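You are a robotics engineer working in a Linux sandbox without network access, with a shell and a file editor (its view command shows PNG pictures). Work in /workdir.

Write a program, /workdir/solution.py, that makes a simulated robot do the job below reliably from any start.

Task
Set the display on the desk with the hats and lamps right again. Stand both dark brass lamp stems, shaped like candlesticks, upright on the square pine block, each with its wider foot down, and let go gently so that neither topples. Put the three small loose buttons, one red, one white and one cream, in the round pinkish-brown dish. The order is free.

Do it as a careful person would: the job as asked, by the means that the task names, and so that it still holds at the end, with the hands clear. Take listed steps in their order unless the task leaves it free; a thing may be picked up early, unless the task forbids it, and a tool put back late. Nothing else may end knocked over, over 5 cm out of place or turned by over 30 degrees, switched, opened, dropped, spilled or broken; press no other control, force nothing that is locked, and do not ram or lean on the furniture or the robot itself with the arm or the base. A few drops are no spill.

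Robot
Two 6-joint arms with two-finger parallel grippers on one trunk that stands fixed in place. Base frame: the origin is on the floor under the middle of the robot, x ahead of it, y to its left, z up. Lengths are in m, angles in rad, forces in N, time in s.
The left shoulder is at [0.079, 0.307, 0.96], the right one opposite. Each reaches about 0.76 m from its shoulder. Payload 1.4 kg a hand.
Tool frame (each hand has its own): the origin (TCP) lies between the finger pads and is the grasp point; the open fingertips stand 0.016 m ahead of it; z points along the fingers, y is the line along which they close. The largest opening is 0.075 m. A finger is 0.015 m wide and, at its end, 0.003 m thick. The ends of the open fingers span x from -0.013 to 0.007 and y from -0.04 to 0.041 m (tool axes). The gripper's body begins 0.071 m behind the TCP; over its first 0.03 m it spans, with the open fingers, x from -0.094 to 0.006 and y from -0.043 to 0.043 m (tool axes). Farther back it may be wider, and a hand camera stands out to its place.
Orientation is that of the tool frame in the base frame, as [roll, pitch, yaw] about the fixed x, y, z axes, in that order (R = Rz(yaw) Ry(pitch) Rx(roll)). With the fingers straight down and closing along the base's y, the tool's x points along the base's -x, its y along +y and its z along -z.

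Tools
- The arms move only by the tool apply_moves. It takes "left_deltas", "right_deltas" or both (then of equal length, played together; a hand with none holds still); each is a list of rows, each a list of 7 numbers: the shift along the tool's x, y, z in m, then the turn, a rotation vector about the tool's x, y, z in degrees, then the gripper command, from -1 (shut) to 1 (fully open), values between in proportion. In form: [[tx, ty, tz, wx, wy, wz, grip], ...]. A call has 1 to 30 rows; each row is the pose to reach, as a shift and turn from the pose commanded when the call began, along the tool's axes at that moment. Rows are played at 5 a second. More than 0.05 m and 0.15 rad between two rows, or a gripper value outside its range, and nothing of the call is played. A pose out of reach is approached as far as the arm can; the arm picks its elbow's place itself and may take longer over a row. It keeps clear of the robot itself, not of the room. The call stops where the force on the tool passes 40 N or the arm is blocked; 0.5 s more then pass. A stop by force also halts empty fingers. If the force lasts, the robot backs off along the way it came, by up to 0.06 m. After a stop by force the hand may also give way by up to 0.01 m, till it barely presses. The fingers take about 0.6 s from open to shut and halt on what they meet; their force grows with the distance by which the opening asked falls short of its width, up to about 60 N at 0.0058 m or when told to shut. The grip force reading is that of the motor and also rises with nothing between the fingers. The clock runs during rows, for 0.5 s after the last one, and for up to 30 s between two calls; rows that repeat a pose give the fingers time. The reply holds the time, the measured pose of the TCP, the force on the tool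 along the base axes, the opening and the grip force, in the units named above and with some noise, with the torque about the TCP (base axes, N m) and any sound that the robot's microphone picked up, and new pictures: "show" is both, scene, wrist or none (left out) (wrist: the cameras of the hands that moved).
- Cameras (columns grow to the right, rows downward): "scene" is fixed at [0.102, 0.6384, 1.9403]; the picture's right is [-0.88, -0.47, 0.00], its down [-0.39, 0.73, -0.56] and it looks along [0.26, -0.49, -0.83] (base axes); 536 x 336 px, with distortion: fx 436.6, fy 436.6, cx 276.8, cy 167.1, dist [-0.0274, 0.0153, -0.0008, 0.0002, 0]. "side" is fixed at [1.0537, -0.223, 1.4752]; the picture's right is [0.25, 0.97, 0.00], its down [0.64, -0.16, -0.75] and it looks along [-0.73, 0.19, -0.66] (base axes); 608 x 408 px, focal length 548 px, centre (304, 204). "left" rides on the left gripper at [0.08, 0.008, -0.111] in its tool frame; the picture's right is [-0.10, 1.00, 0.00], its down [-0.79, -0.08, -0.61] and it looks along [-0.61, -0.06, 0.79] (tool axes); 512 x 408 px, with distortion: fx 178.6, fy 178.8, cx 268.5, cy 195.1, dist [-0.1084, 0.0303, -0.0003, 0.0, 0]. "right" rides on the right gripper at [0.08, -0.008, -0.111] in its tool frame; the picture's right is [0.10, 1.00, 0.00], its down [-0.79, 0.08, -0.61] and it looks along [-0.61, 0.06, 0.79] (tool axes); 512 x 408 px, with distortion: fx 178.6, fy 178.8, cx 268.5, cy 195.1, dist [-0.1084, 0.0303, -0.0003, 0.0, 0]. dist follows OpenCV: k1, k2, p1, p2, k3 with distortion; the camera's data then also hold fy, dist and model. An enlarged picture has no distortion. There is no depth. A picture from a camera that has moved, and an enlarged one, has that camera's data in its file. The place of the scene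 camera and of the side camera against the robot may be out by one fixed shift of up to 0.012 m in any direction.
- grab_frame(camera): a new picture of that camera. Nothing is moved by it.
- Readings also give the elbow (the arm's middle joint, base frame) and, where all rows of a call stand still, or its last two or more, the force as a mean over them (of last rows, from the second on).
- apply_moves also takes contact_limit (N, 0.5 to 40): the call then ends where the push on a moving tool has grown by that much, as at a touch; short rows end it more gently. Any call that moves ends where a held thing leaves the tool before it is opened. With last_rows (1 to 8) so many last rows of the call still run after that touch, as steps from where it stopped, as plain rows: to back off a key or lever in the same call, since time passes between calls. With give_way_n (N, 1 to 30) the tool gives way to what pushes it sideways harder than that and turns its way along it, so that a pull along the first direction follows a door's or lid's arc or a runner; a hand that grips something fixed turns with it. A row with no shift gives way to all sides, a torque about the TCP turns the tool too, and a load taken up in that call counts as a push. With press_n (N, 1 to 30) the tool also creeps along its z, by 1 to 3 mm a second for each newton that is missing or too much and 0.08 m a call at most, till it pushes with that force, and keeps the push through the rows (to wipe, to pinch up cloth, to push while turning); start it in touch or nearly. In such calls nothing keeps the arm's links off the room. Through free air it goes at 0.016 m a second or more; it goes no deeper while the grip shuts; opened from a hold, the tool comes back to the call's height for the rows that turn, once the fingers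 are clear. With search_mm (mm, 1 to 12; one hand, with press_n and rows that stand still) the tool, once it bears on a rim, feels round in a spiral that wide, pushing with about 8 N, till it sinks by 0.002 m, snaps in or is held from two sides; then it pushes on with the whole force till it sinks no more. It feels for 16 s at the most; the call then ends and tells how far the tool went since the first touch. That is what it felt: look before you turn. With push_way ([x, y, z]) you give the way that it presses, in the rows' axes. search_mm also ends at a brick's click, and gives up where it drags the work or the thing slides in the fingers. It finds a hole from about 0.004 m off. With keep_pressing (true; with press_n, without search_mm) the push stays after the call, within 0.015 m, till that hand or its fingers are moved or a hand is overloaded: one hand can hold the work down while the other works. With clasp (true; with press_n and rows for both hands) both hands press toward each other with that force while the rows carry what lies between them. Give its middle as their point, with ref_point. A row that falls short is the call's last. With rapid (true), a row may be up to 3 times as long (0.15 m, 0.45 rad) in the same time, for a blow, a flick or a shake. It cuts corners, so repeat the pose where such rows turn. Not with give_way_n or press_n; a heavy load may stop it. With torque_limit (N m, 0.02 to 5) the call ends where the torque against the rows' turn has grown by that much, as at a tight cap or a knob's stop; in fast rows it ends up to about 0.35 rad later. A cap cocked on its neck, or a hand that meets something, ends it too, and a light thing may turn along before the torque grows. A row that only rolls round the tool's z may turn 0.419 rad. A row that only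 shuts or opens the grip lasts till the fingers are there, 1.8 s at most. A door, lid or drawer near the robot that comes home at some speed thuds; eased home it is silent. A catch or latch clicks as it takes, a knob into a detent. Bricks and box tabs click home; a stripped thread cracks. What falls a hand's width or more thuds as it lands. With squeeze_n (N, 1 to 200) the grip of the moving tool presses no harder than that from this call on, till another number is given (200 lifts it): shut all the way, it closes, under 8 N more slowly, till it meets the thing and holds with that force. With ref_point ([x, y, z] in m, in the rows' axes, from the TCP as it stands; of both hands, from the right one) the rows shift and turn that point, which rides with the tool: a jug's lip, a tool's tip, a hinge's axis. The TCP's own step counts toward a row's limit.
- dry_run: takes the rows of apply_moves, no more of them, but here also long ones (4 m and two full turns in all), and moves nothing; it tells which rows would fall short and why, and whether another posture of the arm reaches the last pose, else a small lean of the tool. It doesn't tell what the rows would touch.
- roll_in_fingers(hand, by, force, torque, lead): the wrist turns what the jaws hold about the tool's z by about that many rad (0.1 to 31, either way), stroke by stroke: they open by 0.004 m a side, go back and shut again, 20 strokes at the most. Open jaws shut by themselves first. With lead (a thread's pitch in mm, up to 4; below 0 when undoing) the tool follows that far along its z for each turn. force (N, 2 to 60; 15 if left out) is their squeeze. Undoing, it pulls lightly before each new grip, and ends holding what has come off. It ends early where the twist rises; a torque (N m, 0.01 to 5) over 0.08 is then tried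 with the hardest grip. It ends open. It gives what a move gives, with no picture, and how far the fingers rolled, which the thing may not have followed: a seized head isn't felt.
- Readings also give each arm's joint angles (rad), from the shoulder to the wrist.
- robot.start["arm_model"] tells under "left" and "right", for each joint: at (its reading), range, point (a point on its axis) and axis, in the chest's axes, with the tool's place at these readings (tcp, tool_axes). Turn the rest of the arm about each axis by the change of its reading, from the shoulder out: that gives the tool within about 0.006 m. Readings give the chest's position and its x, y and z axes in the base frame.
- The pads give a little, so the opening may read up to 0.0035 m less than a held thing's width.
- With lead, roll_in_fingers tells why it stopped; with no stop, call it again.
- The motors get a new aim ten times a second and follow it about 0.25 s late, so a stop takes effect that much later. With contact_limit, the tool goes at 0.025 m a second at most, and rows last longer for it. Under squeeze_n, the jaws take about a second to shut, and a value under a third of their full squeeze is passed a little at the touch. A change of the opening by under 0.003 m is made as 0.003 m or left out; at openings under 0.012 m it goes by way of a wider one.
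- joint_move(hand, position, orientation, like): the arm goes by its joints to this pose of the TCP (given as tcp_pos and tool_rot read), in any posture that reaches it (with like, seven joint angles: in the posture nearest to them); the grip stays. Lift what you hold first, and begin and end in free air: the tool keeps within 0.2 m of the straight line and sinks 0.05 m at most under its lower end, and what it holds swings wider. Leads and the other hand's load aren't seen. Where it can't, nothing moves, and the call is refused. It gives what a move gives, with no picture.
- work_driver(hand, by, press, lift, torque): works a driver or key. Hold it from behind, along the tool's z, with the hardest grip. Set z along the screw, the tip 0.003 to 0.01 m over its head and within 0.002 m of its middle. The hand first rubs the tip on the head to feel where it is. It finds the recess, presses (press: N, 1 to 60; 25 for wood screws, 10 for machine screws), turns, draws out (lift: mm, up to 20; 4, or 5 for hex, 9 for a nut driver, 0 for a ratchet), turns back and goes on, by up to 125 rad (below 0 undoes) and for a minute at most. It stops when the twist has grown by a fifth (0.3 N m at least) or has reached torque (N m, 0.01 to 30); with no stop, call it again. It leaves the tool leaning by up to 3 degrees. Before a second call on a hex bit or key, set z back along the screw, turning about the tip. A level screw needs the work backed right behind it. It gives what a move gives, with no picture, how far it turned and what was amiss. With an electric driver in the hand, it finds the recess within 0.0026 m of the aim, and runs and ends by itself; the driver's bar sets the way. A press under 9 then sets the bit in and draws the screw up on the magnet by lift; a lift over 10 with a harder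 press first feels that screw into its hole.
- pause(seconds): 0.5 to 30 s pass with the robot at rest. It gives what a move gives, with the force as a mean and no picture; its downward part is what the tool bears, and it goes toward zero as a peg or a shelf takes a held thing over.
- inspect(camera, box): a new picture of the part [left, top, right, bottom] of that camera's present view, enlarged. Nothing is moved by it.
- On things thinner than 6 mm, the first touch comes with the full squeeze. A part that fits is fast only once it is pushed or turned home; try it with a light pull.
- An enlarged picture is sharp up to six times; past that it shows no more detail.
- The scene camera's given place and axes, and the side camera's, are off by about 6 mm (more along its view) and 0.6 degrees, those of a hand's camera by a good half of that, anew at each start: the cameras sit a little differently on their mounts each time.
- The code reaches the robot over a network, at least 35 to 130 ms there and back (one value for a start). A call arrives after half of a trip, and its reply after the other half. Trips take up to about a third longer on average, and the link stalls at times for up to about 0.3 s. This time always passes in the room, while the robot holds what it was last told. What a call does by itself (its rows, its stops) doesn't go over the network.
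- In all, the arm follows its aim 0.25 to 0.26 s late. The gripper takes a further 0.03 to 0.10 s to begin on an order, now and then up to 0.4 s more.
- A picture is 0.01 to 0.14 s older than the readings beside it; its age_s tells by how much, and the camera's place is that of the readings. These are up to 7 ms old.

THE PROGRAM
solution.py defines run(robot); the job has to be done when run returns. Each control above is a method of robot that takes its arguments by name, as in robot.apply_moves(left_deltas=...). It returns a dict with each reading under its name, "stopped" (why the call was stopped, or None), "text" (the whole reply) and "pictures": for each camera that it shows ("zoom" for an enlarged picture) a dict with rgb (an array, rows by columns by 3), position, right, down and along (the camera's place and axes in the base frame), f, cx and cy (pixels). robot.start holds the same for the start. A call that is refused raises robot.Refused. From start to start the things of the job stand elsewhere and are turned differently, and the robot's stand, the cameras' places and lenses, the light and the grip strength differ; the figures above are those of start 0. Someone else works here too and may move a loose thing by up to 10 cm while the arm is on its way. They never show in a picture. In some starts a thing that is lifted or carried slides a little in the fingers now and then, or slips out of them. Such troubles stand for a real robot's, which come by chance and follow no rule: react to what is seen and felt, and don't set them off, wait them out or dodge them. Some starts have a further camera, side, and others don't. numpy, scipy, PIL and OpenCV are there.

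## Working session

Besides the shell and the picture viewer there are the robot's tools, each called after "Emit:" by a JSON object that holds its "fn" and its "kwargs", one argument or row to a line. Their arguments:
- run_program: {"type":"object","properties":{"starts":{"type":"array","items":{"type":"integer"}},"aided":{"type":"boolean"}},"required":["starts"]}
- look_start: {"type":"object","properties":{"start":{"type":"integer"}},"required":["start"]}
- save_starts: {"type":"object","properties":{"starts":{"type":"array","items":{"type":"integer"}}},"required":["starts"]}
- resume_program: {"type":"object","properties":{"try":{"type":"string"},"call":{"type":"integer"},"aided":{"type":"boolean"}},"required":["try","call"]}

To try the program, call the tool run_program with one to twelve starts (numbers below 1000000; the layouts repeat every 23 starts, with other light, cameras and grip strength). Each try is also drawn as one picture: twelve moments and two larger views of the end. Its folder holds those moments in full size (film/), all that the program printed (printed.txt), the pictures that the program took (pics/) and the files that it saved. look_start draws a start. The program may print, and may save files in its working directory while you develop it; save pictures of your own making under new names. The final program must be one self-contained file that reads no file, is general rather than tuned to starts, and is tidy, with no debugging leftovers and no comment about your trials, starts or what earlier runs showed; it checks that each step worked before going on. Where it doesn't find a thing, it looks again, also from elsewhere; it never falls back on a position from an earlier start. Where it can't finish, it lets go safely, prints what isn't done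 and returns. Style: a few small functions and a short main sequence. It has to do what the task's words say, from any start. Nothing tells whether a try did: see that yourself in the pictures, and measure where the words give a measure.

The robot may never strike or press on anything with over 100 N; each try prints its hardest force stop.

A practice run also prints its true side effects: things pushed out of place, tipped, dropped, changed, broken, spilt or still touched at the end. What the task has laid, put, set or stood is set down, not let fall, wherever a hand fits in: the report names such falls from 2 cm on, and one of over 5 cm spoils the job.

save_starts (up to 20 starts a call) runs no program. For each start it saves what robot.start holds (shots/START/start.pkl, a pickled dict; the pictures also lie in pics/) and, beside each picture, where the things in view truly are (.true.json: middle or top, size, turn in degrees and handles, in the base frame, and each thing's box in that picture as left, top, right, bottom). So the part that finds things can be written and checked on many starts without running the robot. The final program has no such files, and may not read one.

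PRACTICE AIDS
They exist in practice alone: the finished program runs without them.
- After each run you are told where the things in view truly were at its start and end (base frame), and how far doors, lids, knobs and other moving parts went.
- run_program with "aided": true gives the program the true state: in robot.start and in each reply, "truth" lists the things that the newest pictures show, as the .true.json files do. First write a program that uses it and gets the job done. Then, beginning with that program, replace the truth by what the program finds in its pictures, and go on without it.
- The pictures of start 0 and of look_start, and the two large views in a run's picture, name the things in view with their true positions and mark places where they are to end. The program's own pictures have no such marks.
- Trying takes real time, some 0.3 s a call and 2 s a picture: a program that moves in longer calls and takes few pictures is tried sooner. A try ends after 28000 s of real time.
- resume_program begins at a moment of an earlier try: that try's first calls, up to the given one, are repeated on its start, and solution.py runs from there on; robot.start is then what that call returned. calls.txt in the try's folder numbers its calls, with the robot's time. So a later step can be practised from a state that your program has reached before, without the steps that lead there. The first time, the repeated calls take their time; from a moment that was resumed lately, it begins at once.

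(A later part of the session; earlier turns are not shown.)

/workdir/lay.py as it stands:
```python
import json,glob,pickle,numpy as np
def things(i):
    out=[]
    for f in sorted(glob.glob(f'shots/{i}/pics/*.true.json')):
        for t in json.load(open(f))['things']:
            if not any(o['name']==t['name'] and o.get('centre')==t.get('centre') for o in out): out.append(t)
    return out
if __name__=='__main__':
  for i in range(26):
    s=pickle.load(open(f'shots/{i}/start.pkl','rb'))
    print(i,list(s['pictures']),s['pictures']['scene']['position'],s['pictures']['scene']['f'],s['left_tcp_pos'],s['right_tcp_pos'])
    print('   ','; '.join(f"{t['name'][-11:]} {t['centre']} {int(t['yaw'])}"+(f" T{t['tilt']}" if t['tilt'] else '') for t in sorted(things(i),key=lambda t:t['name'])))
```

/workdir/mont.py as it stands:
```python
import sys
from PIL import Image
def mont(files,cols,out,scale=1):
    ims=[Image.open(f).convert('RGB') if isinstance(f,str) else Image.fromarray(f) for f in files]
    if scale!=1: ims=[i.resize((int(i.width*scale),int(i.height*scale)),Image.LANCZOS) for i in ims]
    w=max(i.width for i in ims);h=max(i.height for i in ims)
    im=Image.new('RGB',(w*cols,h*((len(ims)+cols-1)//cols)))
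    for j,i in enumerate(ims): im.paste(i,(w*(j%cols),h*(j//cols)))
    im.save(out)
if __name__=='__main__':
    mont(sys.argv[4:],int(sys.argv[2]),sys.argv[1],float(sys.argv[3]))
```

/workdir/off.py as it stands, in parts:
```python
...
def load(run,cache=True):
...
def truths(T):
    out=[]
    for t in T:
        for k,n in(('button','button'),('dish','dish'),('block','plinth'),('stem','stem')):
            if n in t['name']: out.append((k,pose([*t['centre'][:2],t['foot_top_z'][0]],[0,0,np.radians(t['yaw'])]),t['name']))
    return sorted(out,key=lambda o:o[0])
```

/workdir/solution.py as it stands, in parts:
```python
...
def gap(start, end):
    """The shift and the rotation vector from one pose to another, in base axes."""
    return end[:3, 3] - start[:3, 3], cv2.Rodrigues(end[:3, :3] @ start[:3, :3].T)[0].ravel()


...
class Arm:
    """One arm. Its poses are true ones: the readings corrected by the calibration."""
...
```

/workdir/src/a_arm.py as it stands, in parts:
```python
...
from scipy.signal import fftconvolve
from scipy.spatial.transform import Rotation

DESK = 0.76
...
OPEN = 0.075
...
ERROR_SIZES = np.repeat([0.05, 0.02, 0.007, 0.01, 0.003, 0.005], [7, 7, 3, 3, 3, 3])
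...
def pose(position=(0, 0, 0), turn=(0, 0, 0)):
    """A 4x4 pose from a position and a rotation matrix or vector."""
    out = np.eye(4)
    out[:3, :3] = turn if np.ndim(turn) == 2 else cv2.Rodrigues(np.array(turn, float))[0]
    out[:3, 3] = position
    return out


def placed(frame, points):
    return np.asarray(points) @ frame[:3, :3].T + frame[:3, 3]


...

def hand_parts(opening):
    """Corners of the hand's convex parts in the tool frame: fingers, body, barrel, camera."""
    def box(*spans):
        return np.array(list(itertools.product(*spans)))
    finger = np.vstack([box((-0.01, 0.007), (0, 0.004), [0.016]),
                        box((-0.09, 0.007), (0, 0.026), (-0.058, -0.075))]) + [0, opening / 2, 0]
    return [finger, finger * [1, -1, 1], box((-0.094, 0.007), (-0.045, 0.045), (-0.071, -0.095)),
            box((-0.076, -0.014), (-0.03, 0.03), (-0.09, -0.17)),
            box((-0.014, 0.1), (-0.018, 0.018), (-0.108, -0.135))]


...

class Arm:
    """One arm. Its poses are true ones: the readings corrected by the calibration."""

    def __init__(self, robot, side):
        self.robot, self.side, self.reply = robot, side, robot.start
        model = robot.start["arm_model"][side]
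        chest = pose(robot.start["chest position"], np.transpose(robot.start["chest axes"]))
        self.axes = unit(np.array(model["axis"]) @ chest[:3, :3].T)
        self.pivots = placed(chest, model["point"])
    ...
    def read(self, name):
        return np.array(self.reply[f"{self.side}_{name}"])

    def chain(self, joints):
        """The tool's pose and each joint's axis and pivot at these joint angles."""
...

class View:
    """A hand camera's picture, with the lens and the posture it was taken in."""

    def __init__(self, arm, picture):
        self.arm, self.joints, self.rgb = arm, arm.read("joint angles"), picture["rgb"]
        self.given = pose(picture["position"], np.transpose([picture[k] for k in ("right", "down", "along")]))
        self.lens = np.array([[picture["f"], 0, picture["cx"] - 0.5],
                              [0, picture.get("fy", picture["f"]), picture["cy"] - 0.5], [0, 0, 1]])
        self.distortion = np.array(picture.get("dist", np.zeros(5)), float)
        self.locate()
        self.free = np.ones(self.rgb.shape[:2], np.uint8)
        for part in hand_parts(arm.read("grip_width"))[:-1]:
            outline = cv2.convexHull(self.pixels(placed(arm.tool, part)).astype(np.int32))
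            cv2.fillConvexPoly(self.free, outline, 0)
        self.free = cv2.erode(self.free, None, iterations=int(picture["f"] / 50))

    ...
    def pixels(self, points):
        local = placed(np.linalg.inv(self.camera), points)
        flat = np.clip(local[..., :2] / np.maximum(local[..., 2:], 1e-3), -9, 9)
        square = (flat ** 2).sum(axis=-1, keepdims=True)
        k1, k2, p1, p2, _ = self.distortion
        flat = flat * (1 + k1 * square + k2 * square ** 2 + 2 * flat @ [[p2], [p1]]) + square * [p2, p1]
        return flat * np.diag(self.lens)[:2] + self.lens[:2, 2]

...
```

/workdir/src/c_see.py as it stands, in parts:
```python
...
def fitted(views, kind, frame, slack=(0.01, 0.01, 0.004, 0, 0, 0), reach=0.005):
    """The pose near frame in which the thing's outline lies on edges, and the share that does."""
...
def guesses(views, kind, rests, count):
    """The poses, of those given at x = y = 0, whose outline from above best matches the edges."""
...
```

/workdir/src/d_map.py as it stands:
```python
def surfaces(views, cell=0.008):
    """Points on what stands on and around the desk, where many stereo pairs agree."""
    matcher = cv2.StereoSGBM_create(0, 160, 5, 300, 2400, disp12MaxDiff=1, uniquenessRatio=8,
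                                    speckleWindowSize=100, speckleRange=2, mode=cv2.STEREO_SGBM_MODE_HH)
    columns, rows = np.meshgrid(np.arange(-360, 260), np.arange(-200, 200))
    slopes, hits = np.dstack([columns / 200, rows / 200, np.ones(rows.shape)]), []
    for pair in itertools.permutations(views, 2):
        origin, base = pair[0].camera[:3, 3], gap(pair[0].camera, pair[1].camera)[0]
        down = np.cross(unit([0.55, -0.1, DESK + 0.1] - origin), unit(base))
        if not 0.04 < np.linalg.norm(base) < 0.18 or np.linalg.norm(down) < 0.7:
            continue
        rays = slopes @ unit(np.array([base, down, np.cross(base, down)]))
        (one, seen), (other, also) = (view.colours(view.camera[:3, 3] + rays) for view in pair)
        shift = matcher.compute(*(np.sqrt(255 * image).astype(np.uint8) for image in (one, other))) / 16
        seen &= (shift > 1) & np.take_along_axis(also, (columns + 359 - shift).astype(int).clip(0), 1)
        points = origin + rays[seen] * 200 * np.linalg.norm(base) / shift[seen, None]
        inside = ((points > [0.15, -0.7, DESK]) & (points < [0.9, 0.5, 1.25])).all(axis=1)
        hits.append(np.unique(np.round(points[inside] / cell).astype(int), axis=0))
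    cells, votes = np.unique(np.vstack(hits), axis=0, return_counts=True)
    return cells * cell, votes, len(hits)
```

```bash
cd /workdir; python mont.py pics/m.png 2 1.3 start0/pics/000_scene.png start0/pics/000_side.png start0/pics/000_left.png start0/pics/000_right.png; python - <<'E'
from lay import *
for i in range(23):
    T=things(i)
    g=lambda n:[np.round(t['centre'][:2],2).tolist() for t in T if n in t['name']]
    print(i,'S',g('stem'),'B',g('plinth'),[int(t['yaw']) for t in T if 'plinth' in t['name']],'D',g('dish'),'b',g('button'))
print(sorted(set(t['name'] for i in range(23) for t in things(i))))
E
```

```text
0 S [[0.59, 0.15], [0.47, -0.21]] B [[0.49, 0.03]] [-135] D [[0.52, -0.1]] b [[0.53, -0.22], [0.6, -0.2], [0.56, -0.33]]
1 S [[0.49, 0.12], [0.38, -0.18]] B [[0.42, 0.03]] [-135] D [[0.46, -0.1]] b [[0.56, -0.16], [0.51, -0.2], [0.49, -0.32]]
2 S [[0.54, 0.15], [0.44, -0.18]] B [[0.46, 0.07]] [-135] D [[0.5, -0.1]] b [[0.52, -0.2], [0.49, -0.25], [0.54, -0.28]]
3 S [[0.56, 0.14], [0.44, -0.25]] B [[0.46, -0.0]] [-135] D [[0.49, -0.13]] b [[0.5, -0.28], [0.52, -0.33], [0.56, -0.18]]
4 S [[0.63, 0.13], [0.56, -0.21]] B [[0.46, -0.0]] [-135] D [[0.49, -0.13]] b [[0.46, -0.29], [0.48, -0.25], [0.43, -0.21]]
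5 S [[0.6, 0.09], [0.43, -0.25]] B [[0.46, -0.0]] [-135] D [[0.49, -0.13]] b [[0.5, -0.27], [0.56, -0.19], [0.46, -0.29]]
6 S [[0.53, 0.09], [0.42, -0.2]] B [[0.46, -0.0]] [-135] D [[0.49, -0.13]] b [[0.54, -0.36], [0.54, -0.23], [0.44, -0.27]]
7 S [[0.51, 0.08], [0.42, -0.21]] B [[0.46, -0.0]] [-135] D [[0.54, -0.19]] b [[0.51, -0.27], [0.53, -0.34], [0.47, -0.29]]
8 S [[0.53, 0.08], [0.4, -0.18]] B [[0.42, 0.03]] [-135] D [[0.46, -0.1]] b [[0.5, -0.21], [0.55, -0.35], [0.44, -0.23]]
9 S [[0.63, 0.16], [0.46, -0.18]] B [[0.49, 0.03]] [-135] D [[0.52, -0.1]] b [[0.55, -0.22], [0.6, -0.13], [0.58, -0.18]]
10 S [[0.62, 0.2], [0.51, -0.18]] B [[0.46, 0.07]] [-135] D [[0.49, -0.06]] b [[0.48, -0.26], [0.58, -0.12], [0.54, -0.3]]
11 S [[0.67, -0.01], [0.43, -0.32]] B [[0.46, -0.07]] [-135] D [[0.49, -0.2]] b [[0.56, -0.28], [0.52, -0.42], [0.54, -0.32]]
12 S [[0.58, 0.15], [0.4, -0.17]] B [[0.42, 0.03]] [-135] D [[0.46, -0.1]] b [[0.43, -0.25], [0.46, -0.28], [0.54, -0.17]]
13 S [[0.62, 0.19], [0.46, -0.17]] B [[0.49, 0.03]] [-135] D [[0.52, -0.1]] b [[0.54, -0.28], [0.6, -0.16], [0.51, -0.24]]
14 S [[0.65, 0.17], [0.51, -0.12]] B [[0.53, 0.14]] [-135] D [[0.56, 0.01]] b [[0.61, -0.11], [0.56, -0.15], [0.6, -0.23]]
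15 S [[0.55, 0.01], [0.55, -0.28]] B [[0.46, -0.07]] [-135] D [[0.49, -0.2]] b [[0.51, -0.42], [0.53, -0.34], [0.47, -0.3]]
16 S [[0.63, 0.1], [0.43, -0.2]] B [[0.46, -0.0]] [-135] D [[0.49, -0.13]] b [[0.51, -0.28], [0.51, -0.35], [0.46, -0.26]]
17 S [[0.52, 0.11], [0.42, -0.24]] B [[0.46, -0.0]] [-135] D [[0.49, -0.13]] b [[0.49, -0.24], [0.6, -0.19], [0.54, -0.34]]
18 S [[0.61, 0.1], [0.46, -0.24]] B [[0.46, -0.0]] [-135] D [[0.49, -0.13]] b [[0.52, -0.22], [0.5, -0.28], [0.51, -0.35]]
19 S [[0.68, 0.21], [0.49, -0.13]] B [[0.53, 0.07]] [-135] D [[0.56, -0.06]] b [[0.64, -0.1], [0.55, -0.16], [0.57, -0.26]]
20 S [[0.57, 0.14], [0.43, -0.24]] B [[0.46, -0.0]] [-135] D [[0.49, -0.13]] b [[0.57, -0.17], [0.54, -0.35], [0.5, -0.3]]
21 S [[0.6, 0.15], [0.42, -0.24]] B [[0.51, 0.06]] [54] D [[0.49, -0.13]] b [[0.54, -0.24], [0.58, -0.21], [0.47, -0.27]]
22 S [[0.56, 0.19], [0.44, -0.16]] B [[0.46, 0.07]] [-135] D [[0.49, -0.06]] b [[0.52, -0.14], [0.46, -0.23], [0.54, -0.27]]
['bare shade frame', 'black felt cloche', 'candle bulb', 'cream button', 'needle book', 'pin dish', 'pine lamp plinth', 'red button', 'sketch pad', 'tapered stone lamp', 'tarnished brass stem', 'white button', 'yellow cloth roll']
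```

View /workdir/pics/m.png

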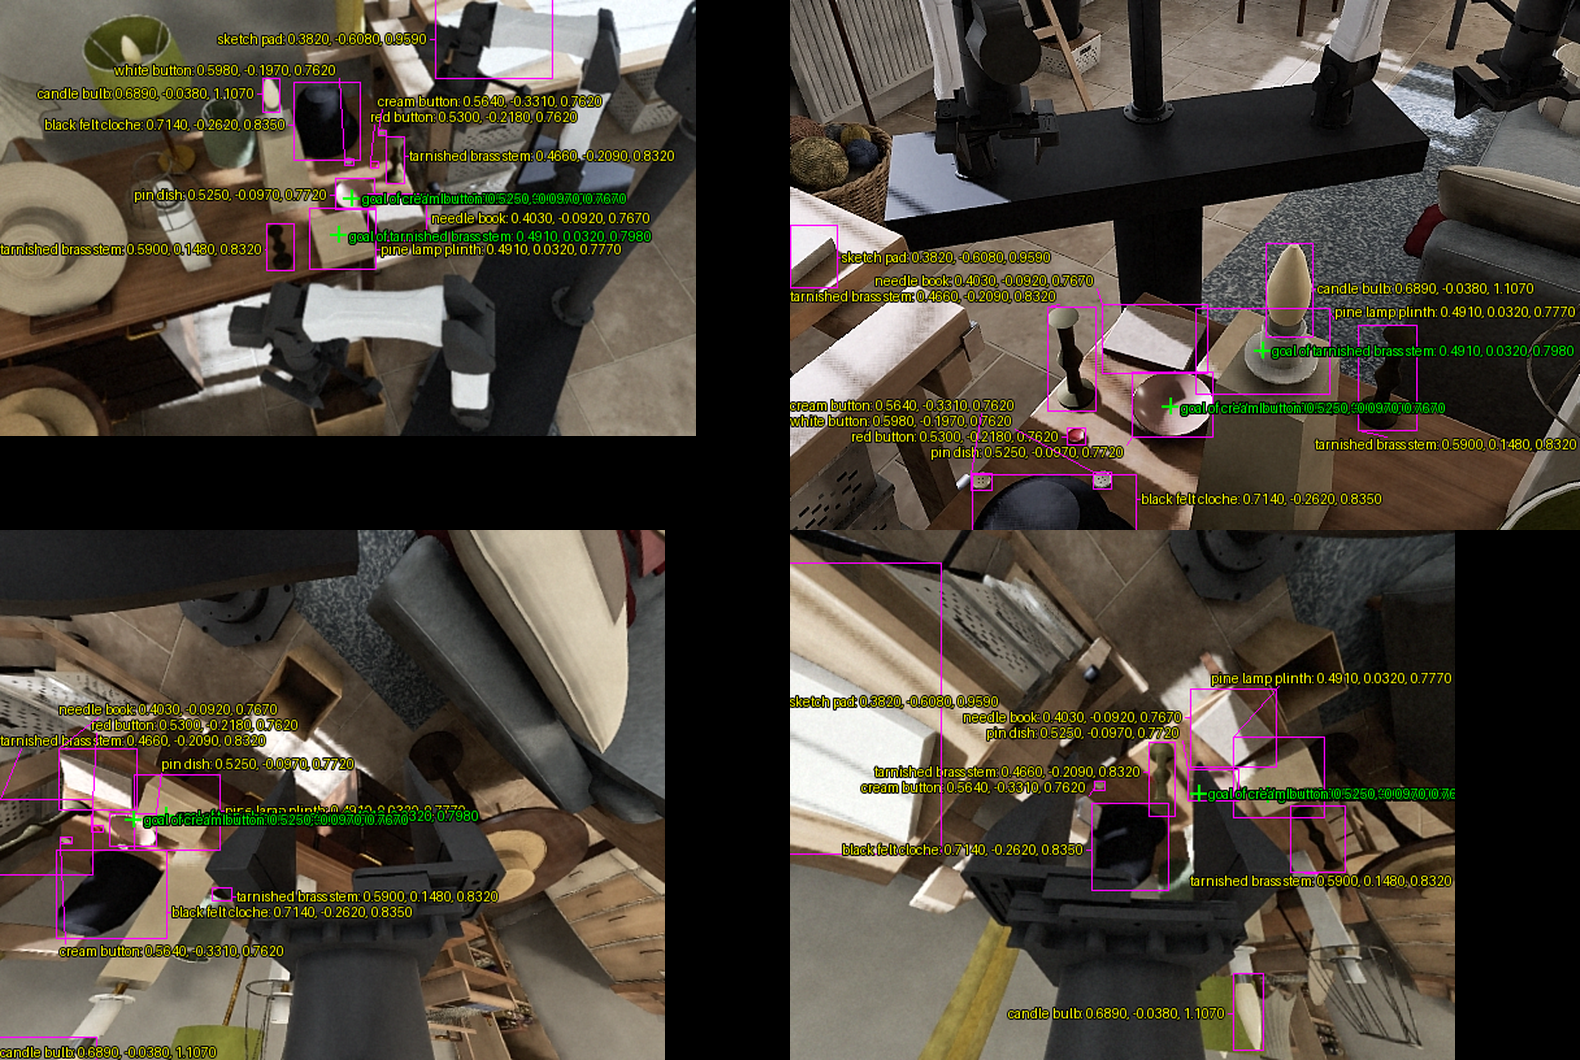

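```bash
cd /workdir; cat > t8.py <<'E'
from off import *
np.set_printoptions(precision=3)
for run in sorted(glob.glob('runs/006_*'))[:3]:
    start,log=pickle.load(open(f'{run}/log.pkl','rb'))
    class R: pass
    R.start=start
    arms={s:Arm(R,s) for s in('right','left')}
    e=[]
    for side,reply,pic in log:
        a=arms[side];a.reply=reply
        s,t=gap(a.chain(a.read('joint angles'))[0],a.reading); e.append([np.linalg.norm(s)*1000,np.degrees(np.linalg.norm(t))])
    print(np.mean(e,0),np.max(e,0))
a=arms['right'];print(np.hstack([a.pivots,a.axes,a.limits,a.rest[:,None]]));print(a.home);print(placed(np.linalg.inv(a.home),a.pivots))
print(log[3][1]['text']); print(log[3][1].keys())
E
OMP_NUM_THREADS=1 python t8.py
```

```text
[0.424 0.108] [0.773 0.175]
[0.542 0.094] [1.315 0.179]
[0.446 0.087] [0.779 0.203]
[[ 0.06  -0.3    0.919  0.     0.     1.    -2.583  3.019  0.074]
 [ 0.08  -0.298  0.96  -0.074  0.997  0.    -1.536  2.059 -0.036]
 [ 0.08  -0.298  0.96   0.     0.     0.     0.     0.     0.   ]
 [ 0.07  -0.299  1.224 -0.074  0.997  0.     0.035  3.054  1.798]
 [ 0.322 -0.281  1.236 -0.074  0.997  0.    -1.536  1.536  1.38 ]
 [ 0.361 -0.278  1.162 -0.997 -0.074  0.     0.035  3.107  1.565]
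 [ 0.322 -0.28   1.127 -0.001  0.006 -1.    -2.059  2.059  0.074]]
[[-1.     0.    -0.001  0.278]
 [ 0.     1.     0.006 -0.28 ]
 [ 0.001  0.006 -1.     0.996]
 [ 0.     0.     0.     1.   ]]
[[ 0.218 -0.021  0.077]
 [ 0.198 -0.019  0.036]
 [ 0.198 -0.019  0.036]
 [ 0.207 -0.018 -0.228]
 [-0.044  0.    -0.24 ]
 [-0.083  0.003 -0.166]
 [-0.044  0.    -0.131]]
clock: 5.0
left_tcp_pos: [0.3086, 0.3026, 0.9967]
left_tool_rot: [3.135, 0.016, 3.142]
left_contact_force: [0.1, 0.9, 0.1]
left_torque: [-0.04, 0.02, 0.02]
left_grip_width: 0.075
left_grip_force: 0.1
left_joint angles: [-0.005, 0.065, 0.0, 1.691, 1.37, 1.578, -0.005]
left_elbow: [0.0969, 0.3001, 1.223]
right_tcp_pos: [0.4196, -0.1205, 1.0027]
right_tool_rot: [-3.138, 0.209, 2.44]
right_contact_force: [-7.7, -5.6, -3.7]
right_torque: [0.06, -0.04, 0.09]
right_grip_width: 0.075
right_grip_force: 0.1
right_joint angles: [0.443, 0.536, 0.0, 1.028, 1.492, 1.763, 1.138]
right_elbow: [0.2, -0.2331, 1.187]
right joints allow a turn about the tool's z of: [0.873, -0.349]
chest position: [-0.0001, 0.0, 0.9601]
chest axes: [[1.0, 0.0, 0.0], [0.0, 1.0, 0.0], [0.0, 0.0, 1.0]]
dict_keys(['stopped', 'text', 'clock', 'left_tcp_pos', 'left_tool_rot', 'left_contact_force', 'left_torque', 'left_grip_width', 'left_grip_force', 'left_joint angles', 'left_elbow', 'right_tcp_pos', 'right_tool_rot', 'right_contact_force', 'right_torque', 'right_grip_width', 'right_grip_force', 'right_joint angles', 'right_elbow', "right joints allow a turn about the tool's z of", 'chest position', 'chest axes', 'truth', 'pictures'])
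```

```bash
cd /workdir; cp -r src src_v1; python - <<'E'
s=open('src/a_arm.py').read()
a=s.index('def placed'); b=s.index('def hand_parts')
s=s[:a]+'''def placed(frames, points):
    """Points as carried by a pose, or by each of many poses."""
    return np.insert(points, 3, 1, axis=-1) @ frames[..., :3, :].swapaxes(-1, -2)


def unit(vectors):
    return vectors / (np.linalg.norm(vectors, axis=-1, keepdims=True) + 1e-12)


def gap(start, end):
    """The shift and the rotation vector from one pose to another, in base axes."""
    turn = Rotation.from_matrix(end[..., :3, :3] @ start[..., :3, :3].swapaxes(-1, -2))
    return end[..., :3, 3] - start[..., :3, 3], turn.as_rotvec()


def distance(start, end):
    return np.linalg.norm(end[..., :3, 3] - start[..., :3, 3], axis=-1)


def hand_pose(position, heading, tilt, roll=0):
    """Fingers down, then swung forward by tilt toward heading (degrees)."""
    turn = Rotation.from_euler("ZYZ", [heading, 180 - tilt, roll], degrees=True)
    return pose(position, turn.as_matrix())


'''+s[b:]
a=s.index('class Arm'); b=s.index('class View')
s=s[:a]+'''class Setback(Exception):
    """A step did not go as planned."""


class Arm:
    """One arm. Its joint angles are as read; its poses are true ones, by the calibration."""

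    def __init__(self, robot, side):
        self.robot, self.side, self.reply = robot, side, robot.start
        model = robot.start["arm_model"][side]
        chest = pose(robot.start["chest position"], np.transpose(robot.start["chest axes"]))
        self.axes = unit(np.array(model["axis"]) @ chest[:3, :3].T)
        self.pivots = placed(chest, model["point"])
        self.twists = np.zeros((7, 4, 4))
        self.twists[:, :3, :3] = np.cross(np.eye(3), self.axes[:, None])
        self.twists[:, :3, 3] = np.cross(self.pivots, self.axes)
        self.rest = np.array(model["at"])
        self.home = chest @ pose(model["tcp"], Rotation.from_matrix(model["tool_axes"]).inv().as_matrix())
        self.limits = np.transpose(model["range"]) + np.outer([0.06, -0.06], self.axes.any(axis=1))
        self.set_errors(np.zeros(len(ERROR_SIZES)))
        self.opening, self.load = OPEN, np.zeros((0, 3))

    def set_errors(self, errors):
        self.errors = errors
        self.offsets, self.sags = errors[:7], errors[7:14]
        self.base, self.mount = (pose(*part) for part in errors[14:].reshape(2, 2, 3))

    @property
    def joints(self):
        return np.array(self.reply[f"{self.side}_joint angles"])

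    @property
    def width(self):
        return self.reply[f"{self.side}_grip_width"]

    @property
    def tool(self):
        return self.posture(self.joints)[0]

    def chain(self, joints, base=np.eye(4)):
        """The tool's pose and each joint's axis and pivot, for a faultless arm."""
        angles = (joints - self.rest)[..., None, None]
        steps = np.eye(4) + np.sin(angles) * self.twists + (1 - np.cos(angles)) * (self.twists @ self.twists)
        links = np.stack([*itertools.accumulate(steps.swapaxes(0, -3), np.matmul, initial=base)][1:], axis=-3)
        axes, pivots = ((links[..., :3, :3] * own[:, None]).sum(axis=-1) for own in (self.axes, self.pivots))
        return links[..., -1, :, :] @ self.home, axes, pivots + links[..., :3, 3]

    def posture(self, joints):
        """The same for this arm, with its offsets and its sag under the hand's weight."""
        tool, axes, pivots = self.chain(joints)
        levers = np.cross(axes, placed(tool, [[-0.044, 0, -0.12]]) - pivots)[..., 2]
        return self.chain(joints + self.offsets - self.sags * levers, self.base)

    def solve(self, targets, joints):
        """Joint angles for the poses, starting from the given ones, and which poses they reach."""
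        for _ in range(25):
            tool, axes, pivots = self.posture(joints)
            miss = np.hstack(gap(tool, targets))
            rates = np.concatenate([np.cross(axes, tool[..., None, :3, 3] - pivots), axes], axis=-1)
            step = rates @ np.linalg.solve(rates.swapaxes(-1, -2) @ rates + 1e-3 * np.eye(6), miss[..., None])
            joints = np.clip(joints + step[..., 0].clip(-0.4, 0.4), *self.limits)
        return joints, np.abs(miss).max(axis=-1) < 5e-4

    def play(self, rows, **options):
        options[f"{self.side}_deltas"] = [[*map(float, row), 2 * self.opening / OPEN - 1] for row in rows]
        self.reply = self.robot.apply_moves(**options)
        if self.reply["stopped"]:
            raise Setback(self.reply["stopped"])

    def follow(self, path, **options):
        """Move through a list of joint angles, five a second."""
        for part in np.array_split(path, 1 + len(path) // 29):
            aims = np.linalg.inv(self.chain(self.joints)[0]) @ self.chain(np.vstack([part, part[-1]]))[0]
            shifts, turns = gap(np.eye(4), aims)
            self.play(np.hstack([shifts, np.degrees(turns)]), **options)

    def path(self, stops, pace=0.02):
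        """Joint angles from here through the stops, so close that the hand moves by pace at most."""
        path = [self.joints]
        for stop in stops:
            tools = self.chain(np.linspace(path[-1], stop, 7))[0]
            shift, turn = np.linalg.norm(gap(tools[:-1], tools[1:]), axis=2).max(axis=1)
            path += list(np.linspace(path[-1], stop, 2 + int(6 * max(shift, 0.25 * turn) / pace))[1:])
        return np.array(path[1:])

    def look(self, points=None):
        """A picture from the hand: the whole view, or enlarged to these points in the room."""
        if points is None:
            return View(self, self.robot.grab_frame(camera=self.side)["pictures"][self.side])
        whole = View(self, self.robot.start["pictures"][self.side])
        spots = whole.pixels(placed(self.correction(self.joints) @ self.home @ np.linalg.inv(self.tool), points))
        size = np.array(whole.rgb.shape[1::-1])
        half = size * np.clip(0.8 * (np.ptp(spots, axis=0) / size).max(), 0.1, 0.35)
        middle = np.clip((spots.min(axis=0) + spots.max(axis=0)) / 2, half, size - half)
        box = [int(edge) for edge in (*(middle - half), *(middle + half))]
        return View(self, self.robot.inspect(camera=self.side, box=box)["pictures"]["zoom"])

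    def correction(self, joints):
        """What turns a pose read at these joint angles into the true one."""
        return self.posture(joints)[0] @ np.linalg.inv(self.chain(joints)[0])


'''+s[b:]
s=s.replace('arm.read("joint angles")','arm.joints').replace('arm.read("grip_width")','arm.width')
s=s.replace('from scipy.spatial.transform','from scipy.spatial import cKDTree\nfrom scipy.spatial.transform')
open('src/a_arm.py','w').write(s)
s=open('src/d_map.py').read()
s=s.replace('[0.15, -0.7, DESK]','[0.15, -0.7, DESK - 0.04]')
open('src/d_map.py','w').write(s)
E
cat > t9.py <<'E'
from off import *
for run in sorted(glob.glob('runs/006_*'))[int(sys.argv[1])::2]:
    arms,views,T=load(run); cf='cache/'+os.path.basename(run)+'_cloud.pkl'
    if not os.path.exists(cf): pickle.dump(surfaces(views),open(cf,'wb'))
    P,v,n=pickle.load(open(cf,'rb'))
    A=np.column_stack([P[:,:2]-[.5,0],np.ones(len(P))]); pl=np.zeros(3)
    for w in (.02,.012,.008,.008,.008,.008):
        W=v**2*np.exp(-.5*((P[:,2]-DESK-A@pl)/w)**2)
        pl=np.linalg.solve(A.T*W@A,A.T*W@(P[:,2]-DESK))
    o=''
    for k,f,name in truths(T):
        G=guesses(views,k,[pose([0,0,DESK+pl[2]],[0,0,a]) for a in (np.arange(0,1.57,.06) if k=='block' else [0])],6)
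        g=min(G,key=lambda g:distance(g[0],f))[0]
        fr,m=fitted(views,k,g,(.01,.01,.01,0,0,.05*(k=='block')))
        o+=f" {k} {1000*(fr[2,3]-DESK-np.r_[fr[:2,3]-[.5,0],1]@pl):.1f}"
    print(run,np.degrees(pl[:2]),round(pl[2]*1000,1),o,flush=True)
E
(OMP_NUM_THREADS=1 python t9.py 0 > o1.txt & OMP_NUM_THREADS=1 python t9.py 1 > o2.txt; wait; cat o1.txt o2.txt)
```

```text
runs/006_start0 [-2.78  0.84] 2.6  block -8.8 button -3.3 button -1.8 button -3.3 dish -6.9 stem -7.0 stem -4.0
runs/006_start11 [-2.51 -0.6 ] -0.3  block -4.9 button -5.1 button -6.3 button -4.0 dish -7.1 stem -1.5 stem -5.9
runs/006_start15 [-3.34  0.02] 4.1  block -7.8 button -5.0 button -2.9 button -6.3 dish -7.7 stem -6.0 stem 1.0
runs/006_start4 [-3.67  0.59] 0.4  block -8.4 button -5.6 button -3.9 button -8.0 dish -7.9 stem -1.0 stem 2.2
runs/006_start1 [-3.04  0.44] 3.7  block -8.7 button 0.1 button -1.2 button -1.9 dish -8.7 stem -8.6 stem -7.3
runs/006_start14 [-1.78  3.99] 2.7  block -18.6 button 6.7 button 4.0 button 10.0 dish -8.3 stem -14.2 stem 1.1
runs/006_start21 [-1.87  0.17] -1.6  block -5.9 button -3.6 button -2.0 button -2.2 dish -7.1 stem -4.5 stem -3.7
runs/006_start7 [-2.03 -0.04] 2.9  block -7.0 button -5.9 button -4.3 button -5.9 dish -5.6 stem -6.1 stem -6.7
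```

```bash
cd /workdir; ls src cache; cat > t10.py <<'E'
from off import *
for run in sorted(glob.glob('runs/006_*'))[int(sys.argv[1])::2]:
    arms,views,T=load(run); F=[];z=DESK;K=[]
    for k,f,name in truths(T):
        G=guesses(views,k,[pose([0,0,z],[0,0,a]) for a in (np.arange(0,1.57,.06) if k=='block' else [0])],6)
        g=min(G,key=lambda g:distance(g[0],f))[0]
        fr,m=fitted(views,k,g,(.01,.01,.01,.02*(k=='block'),.02*(k=='block'),.05*(k=='block')))
        if k=='block': z=fr[2,3]; n=fr[:3,2]
        F.append(fr[:3,3]);K.append(k)
    F=np.array(F); A=np.column_stack([F[:,:2]-[.5,0],np.ones(len(F))]); pl=np.linalg.lstsq(A,F[:,2]-DESK)[0]
    print(run,np.degrees(pl[:2]),'blk',np.degrees(-n[:2]),round(pl[2]*1000,1),(F[:,2]-DESK-A@pl)*1000,flush=True)
print(K)
E
(OMP_NUM_THREADS=1 python t10.py 0 > o1.txt & OMP_NUM_THREADS=1 python t10.py 1 > o2.txt; wait; cat o1.txt o2.txt)
```

```text
cache:
006_start0.pkl
006_start0_cloud.pkl
006_start1.pkl
006_start11.pkl
006_start11_cloud.pkl
006_start14.pkl
006_start14_cloud.pkl
006_start15.pkl
006_start15_cloud.pkl
006_start1_cloud.pkl
006_start21.pkl
006_start21_cloud.pkl
006_start4.pkl
006_start4_cloud.pkl
006_start7.pkl
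006_start7_cloud.pkl

src:
a_arm.py
b_cal.py
c_see.py
d_map.py
runs/006_start0 [-1.08  0.02] blk [-0.79  0.13] -5.4 [ 0.27  0.13  0.39 -0.08 -1.57  0.28  0.58]
runs/006_start11 [-1.74 -0.27] blk [-0.73 -0.19] -4.4 [ 0.42 -0.81 -0.31  1.34 -1.87  0.39  0.85]
runs/006_start15 [-0.92 -0.41] blk [ 0.13 -0.32] -3.1 [ 1.14 -1.33  0.88  0.29 -1.88 -0.78  1.68]
runs/006_start4 [-0.92 -0.32] blk [-0.25 -0.01] -6.5 [ 1.72 -0.96  0.62 -0.3  -2.32 -0.68  1.91]
['block', 'button', 'button', 'button', 'dish', 'stem', 'stem']
runs/006_start1 [-0.92 -0.41] blk [-0.24  0.22] -2.5 [ 0.96 -0.13  1.61 -0.3  -2.41 -0.04  0.31]
runs/006_start14 [-1.82 -0.42] blk [-0.76 -0.83] -4.4 [ 0.45  0.49  0.47 -0.14  0.01 -0.44 -0.85]
runs/006_start21 [-1.17 -0.33] blk [-0.94  0.13] -7.2 [ 0.33 -0.98  0.78  1.15 -2.47  0.48  0.71]
runs/006_start7 [-1.32 -0.2 ] blk [-0.71  0.01] -3.4 [ 0.21 -0.44  0.94 -0.42 -0.46  0.1   0.07]
['block', 'button', 'button', 'button', 'dish', 'stem', 'stem']
```

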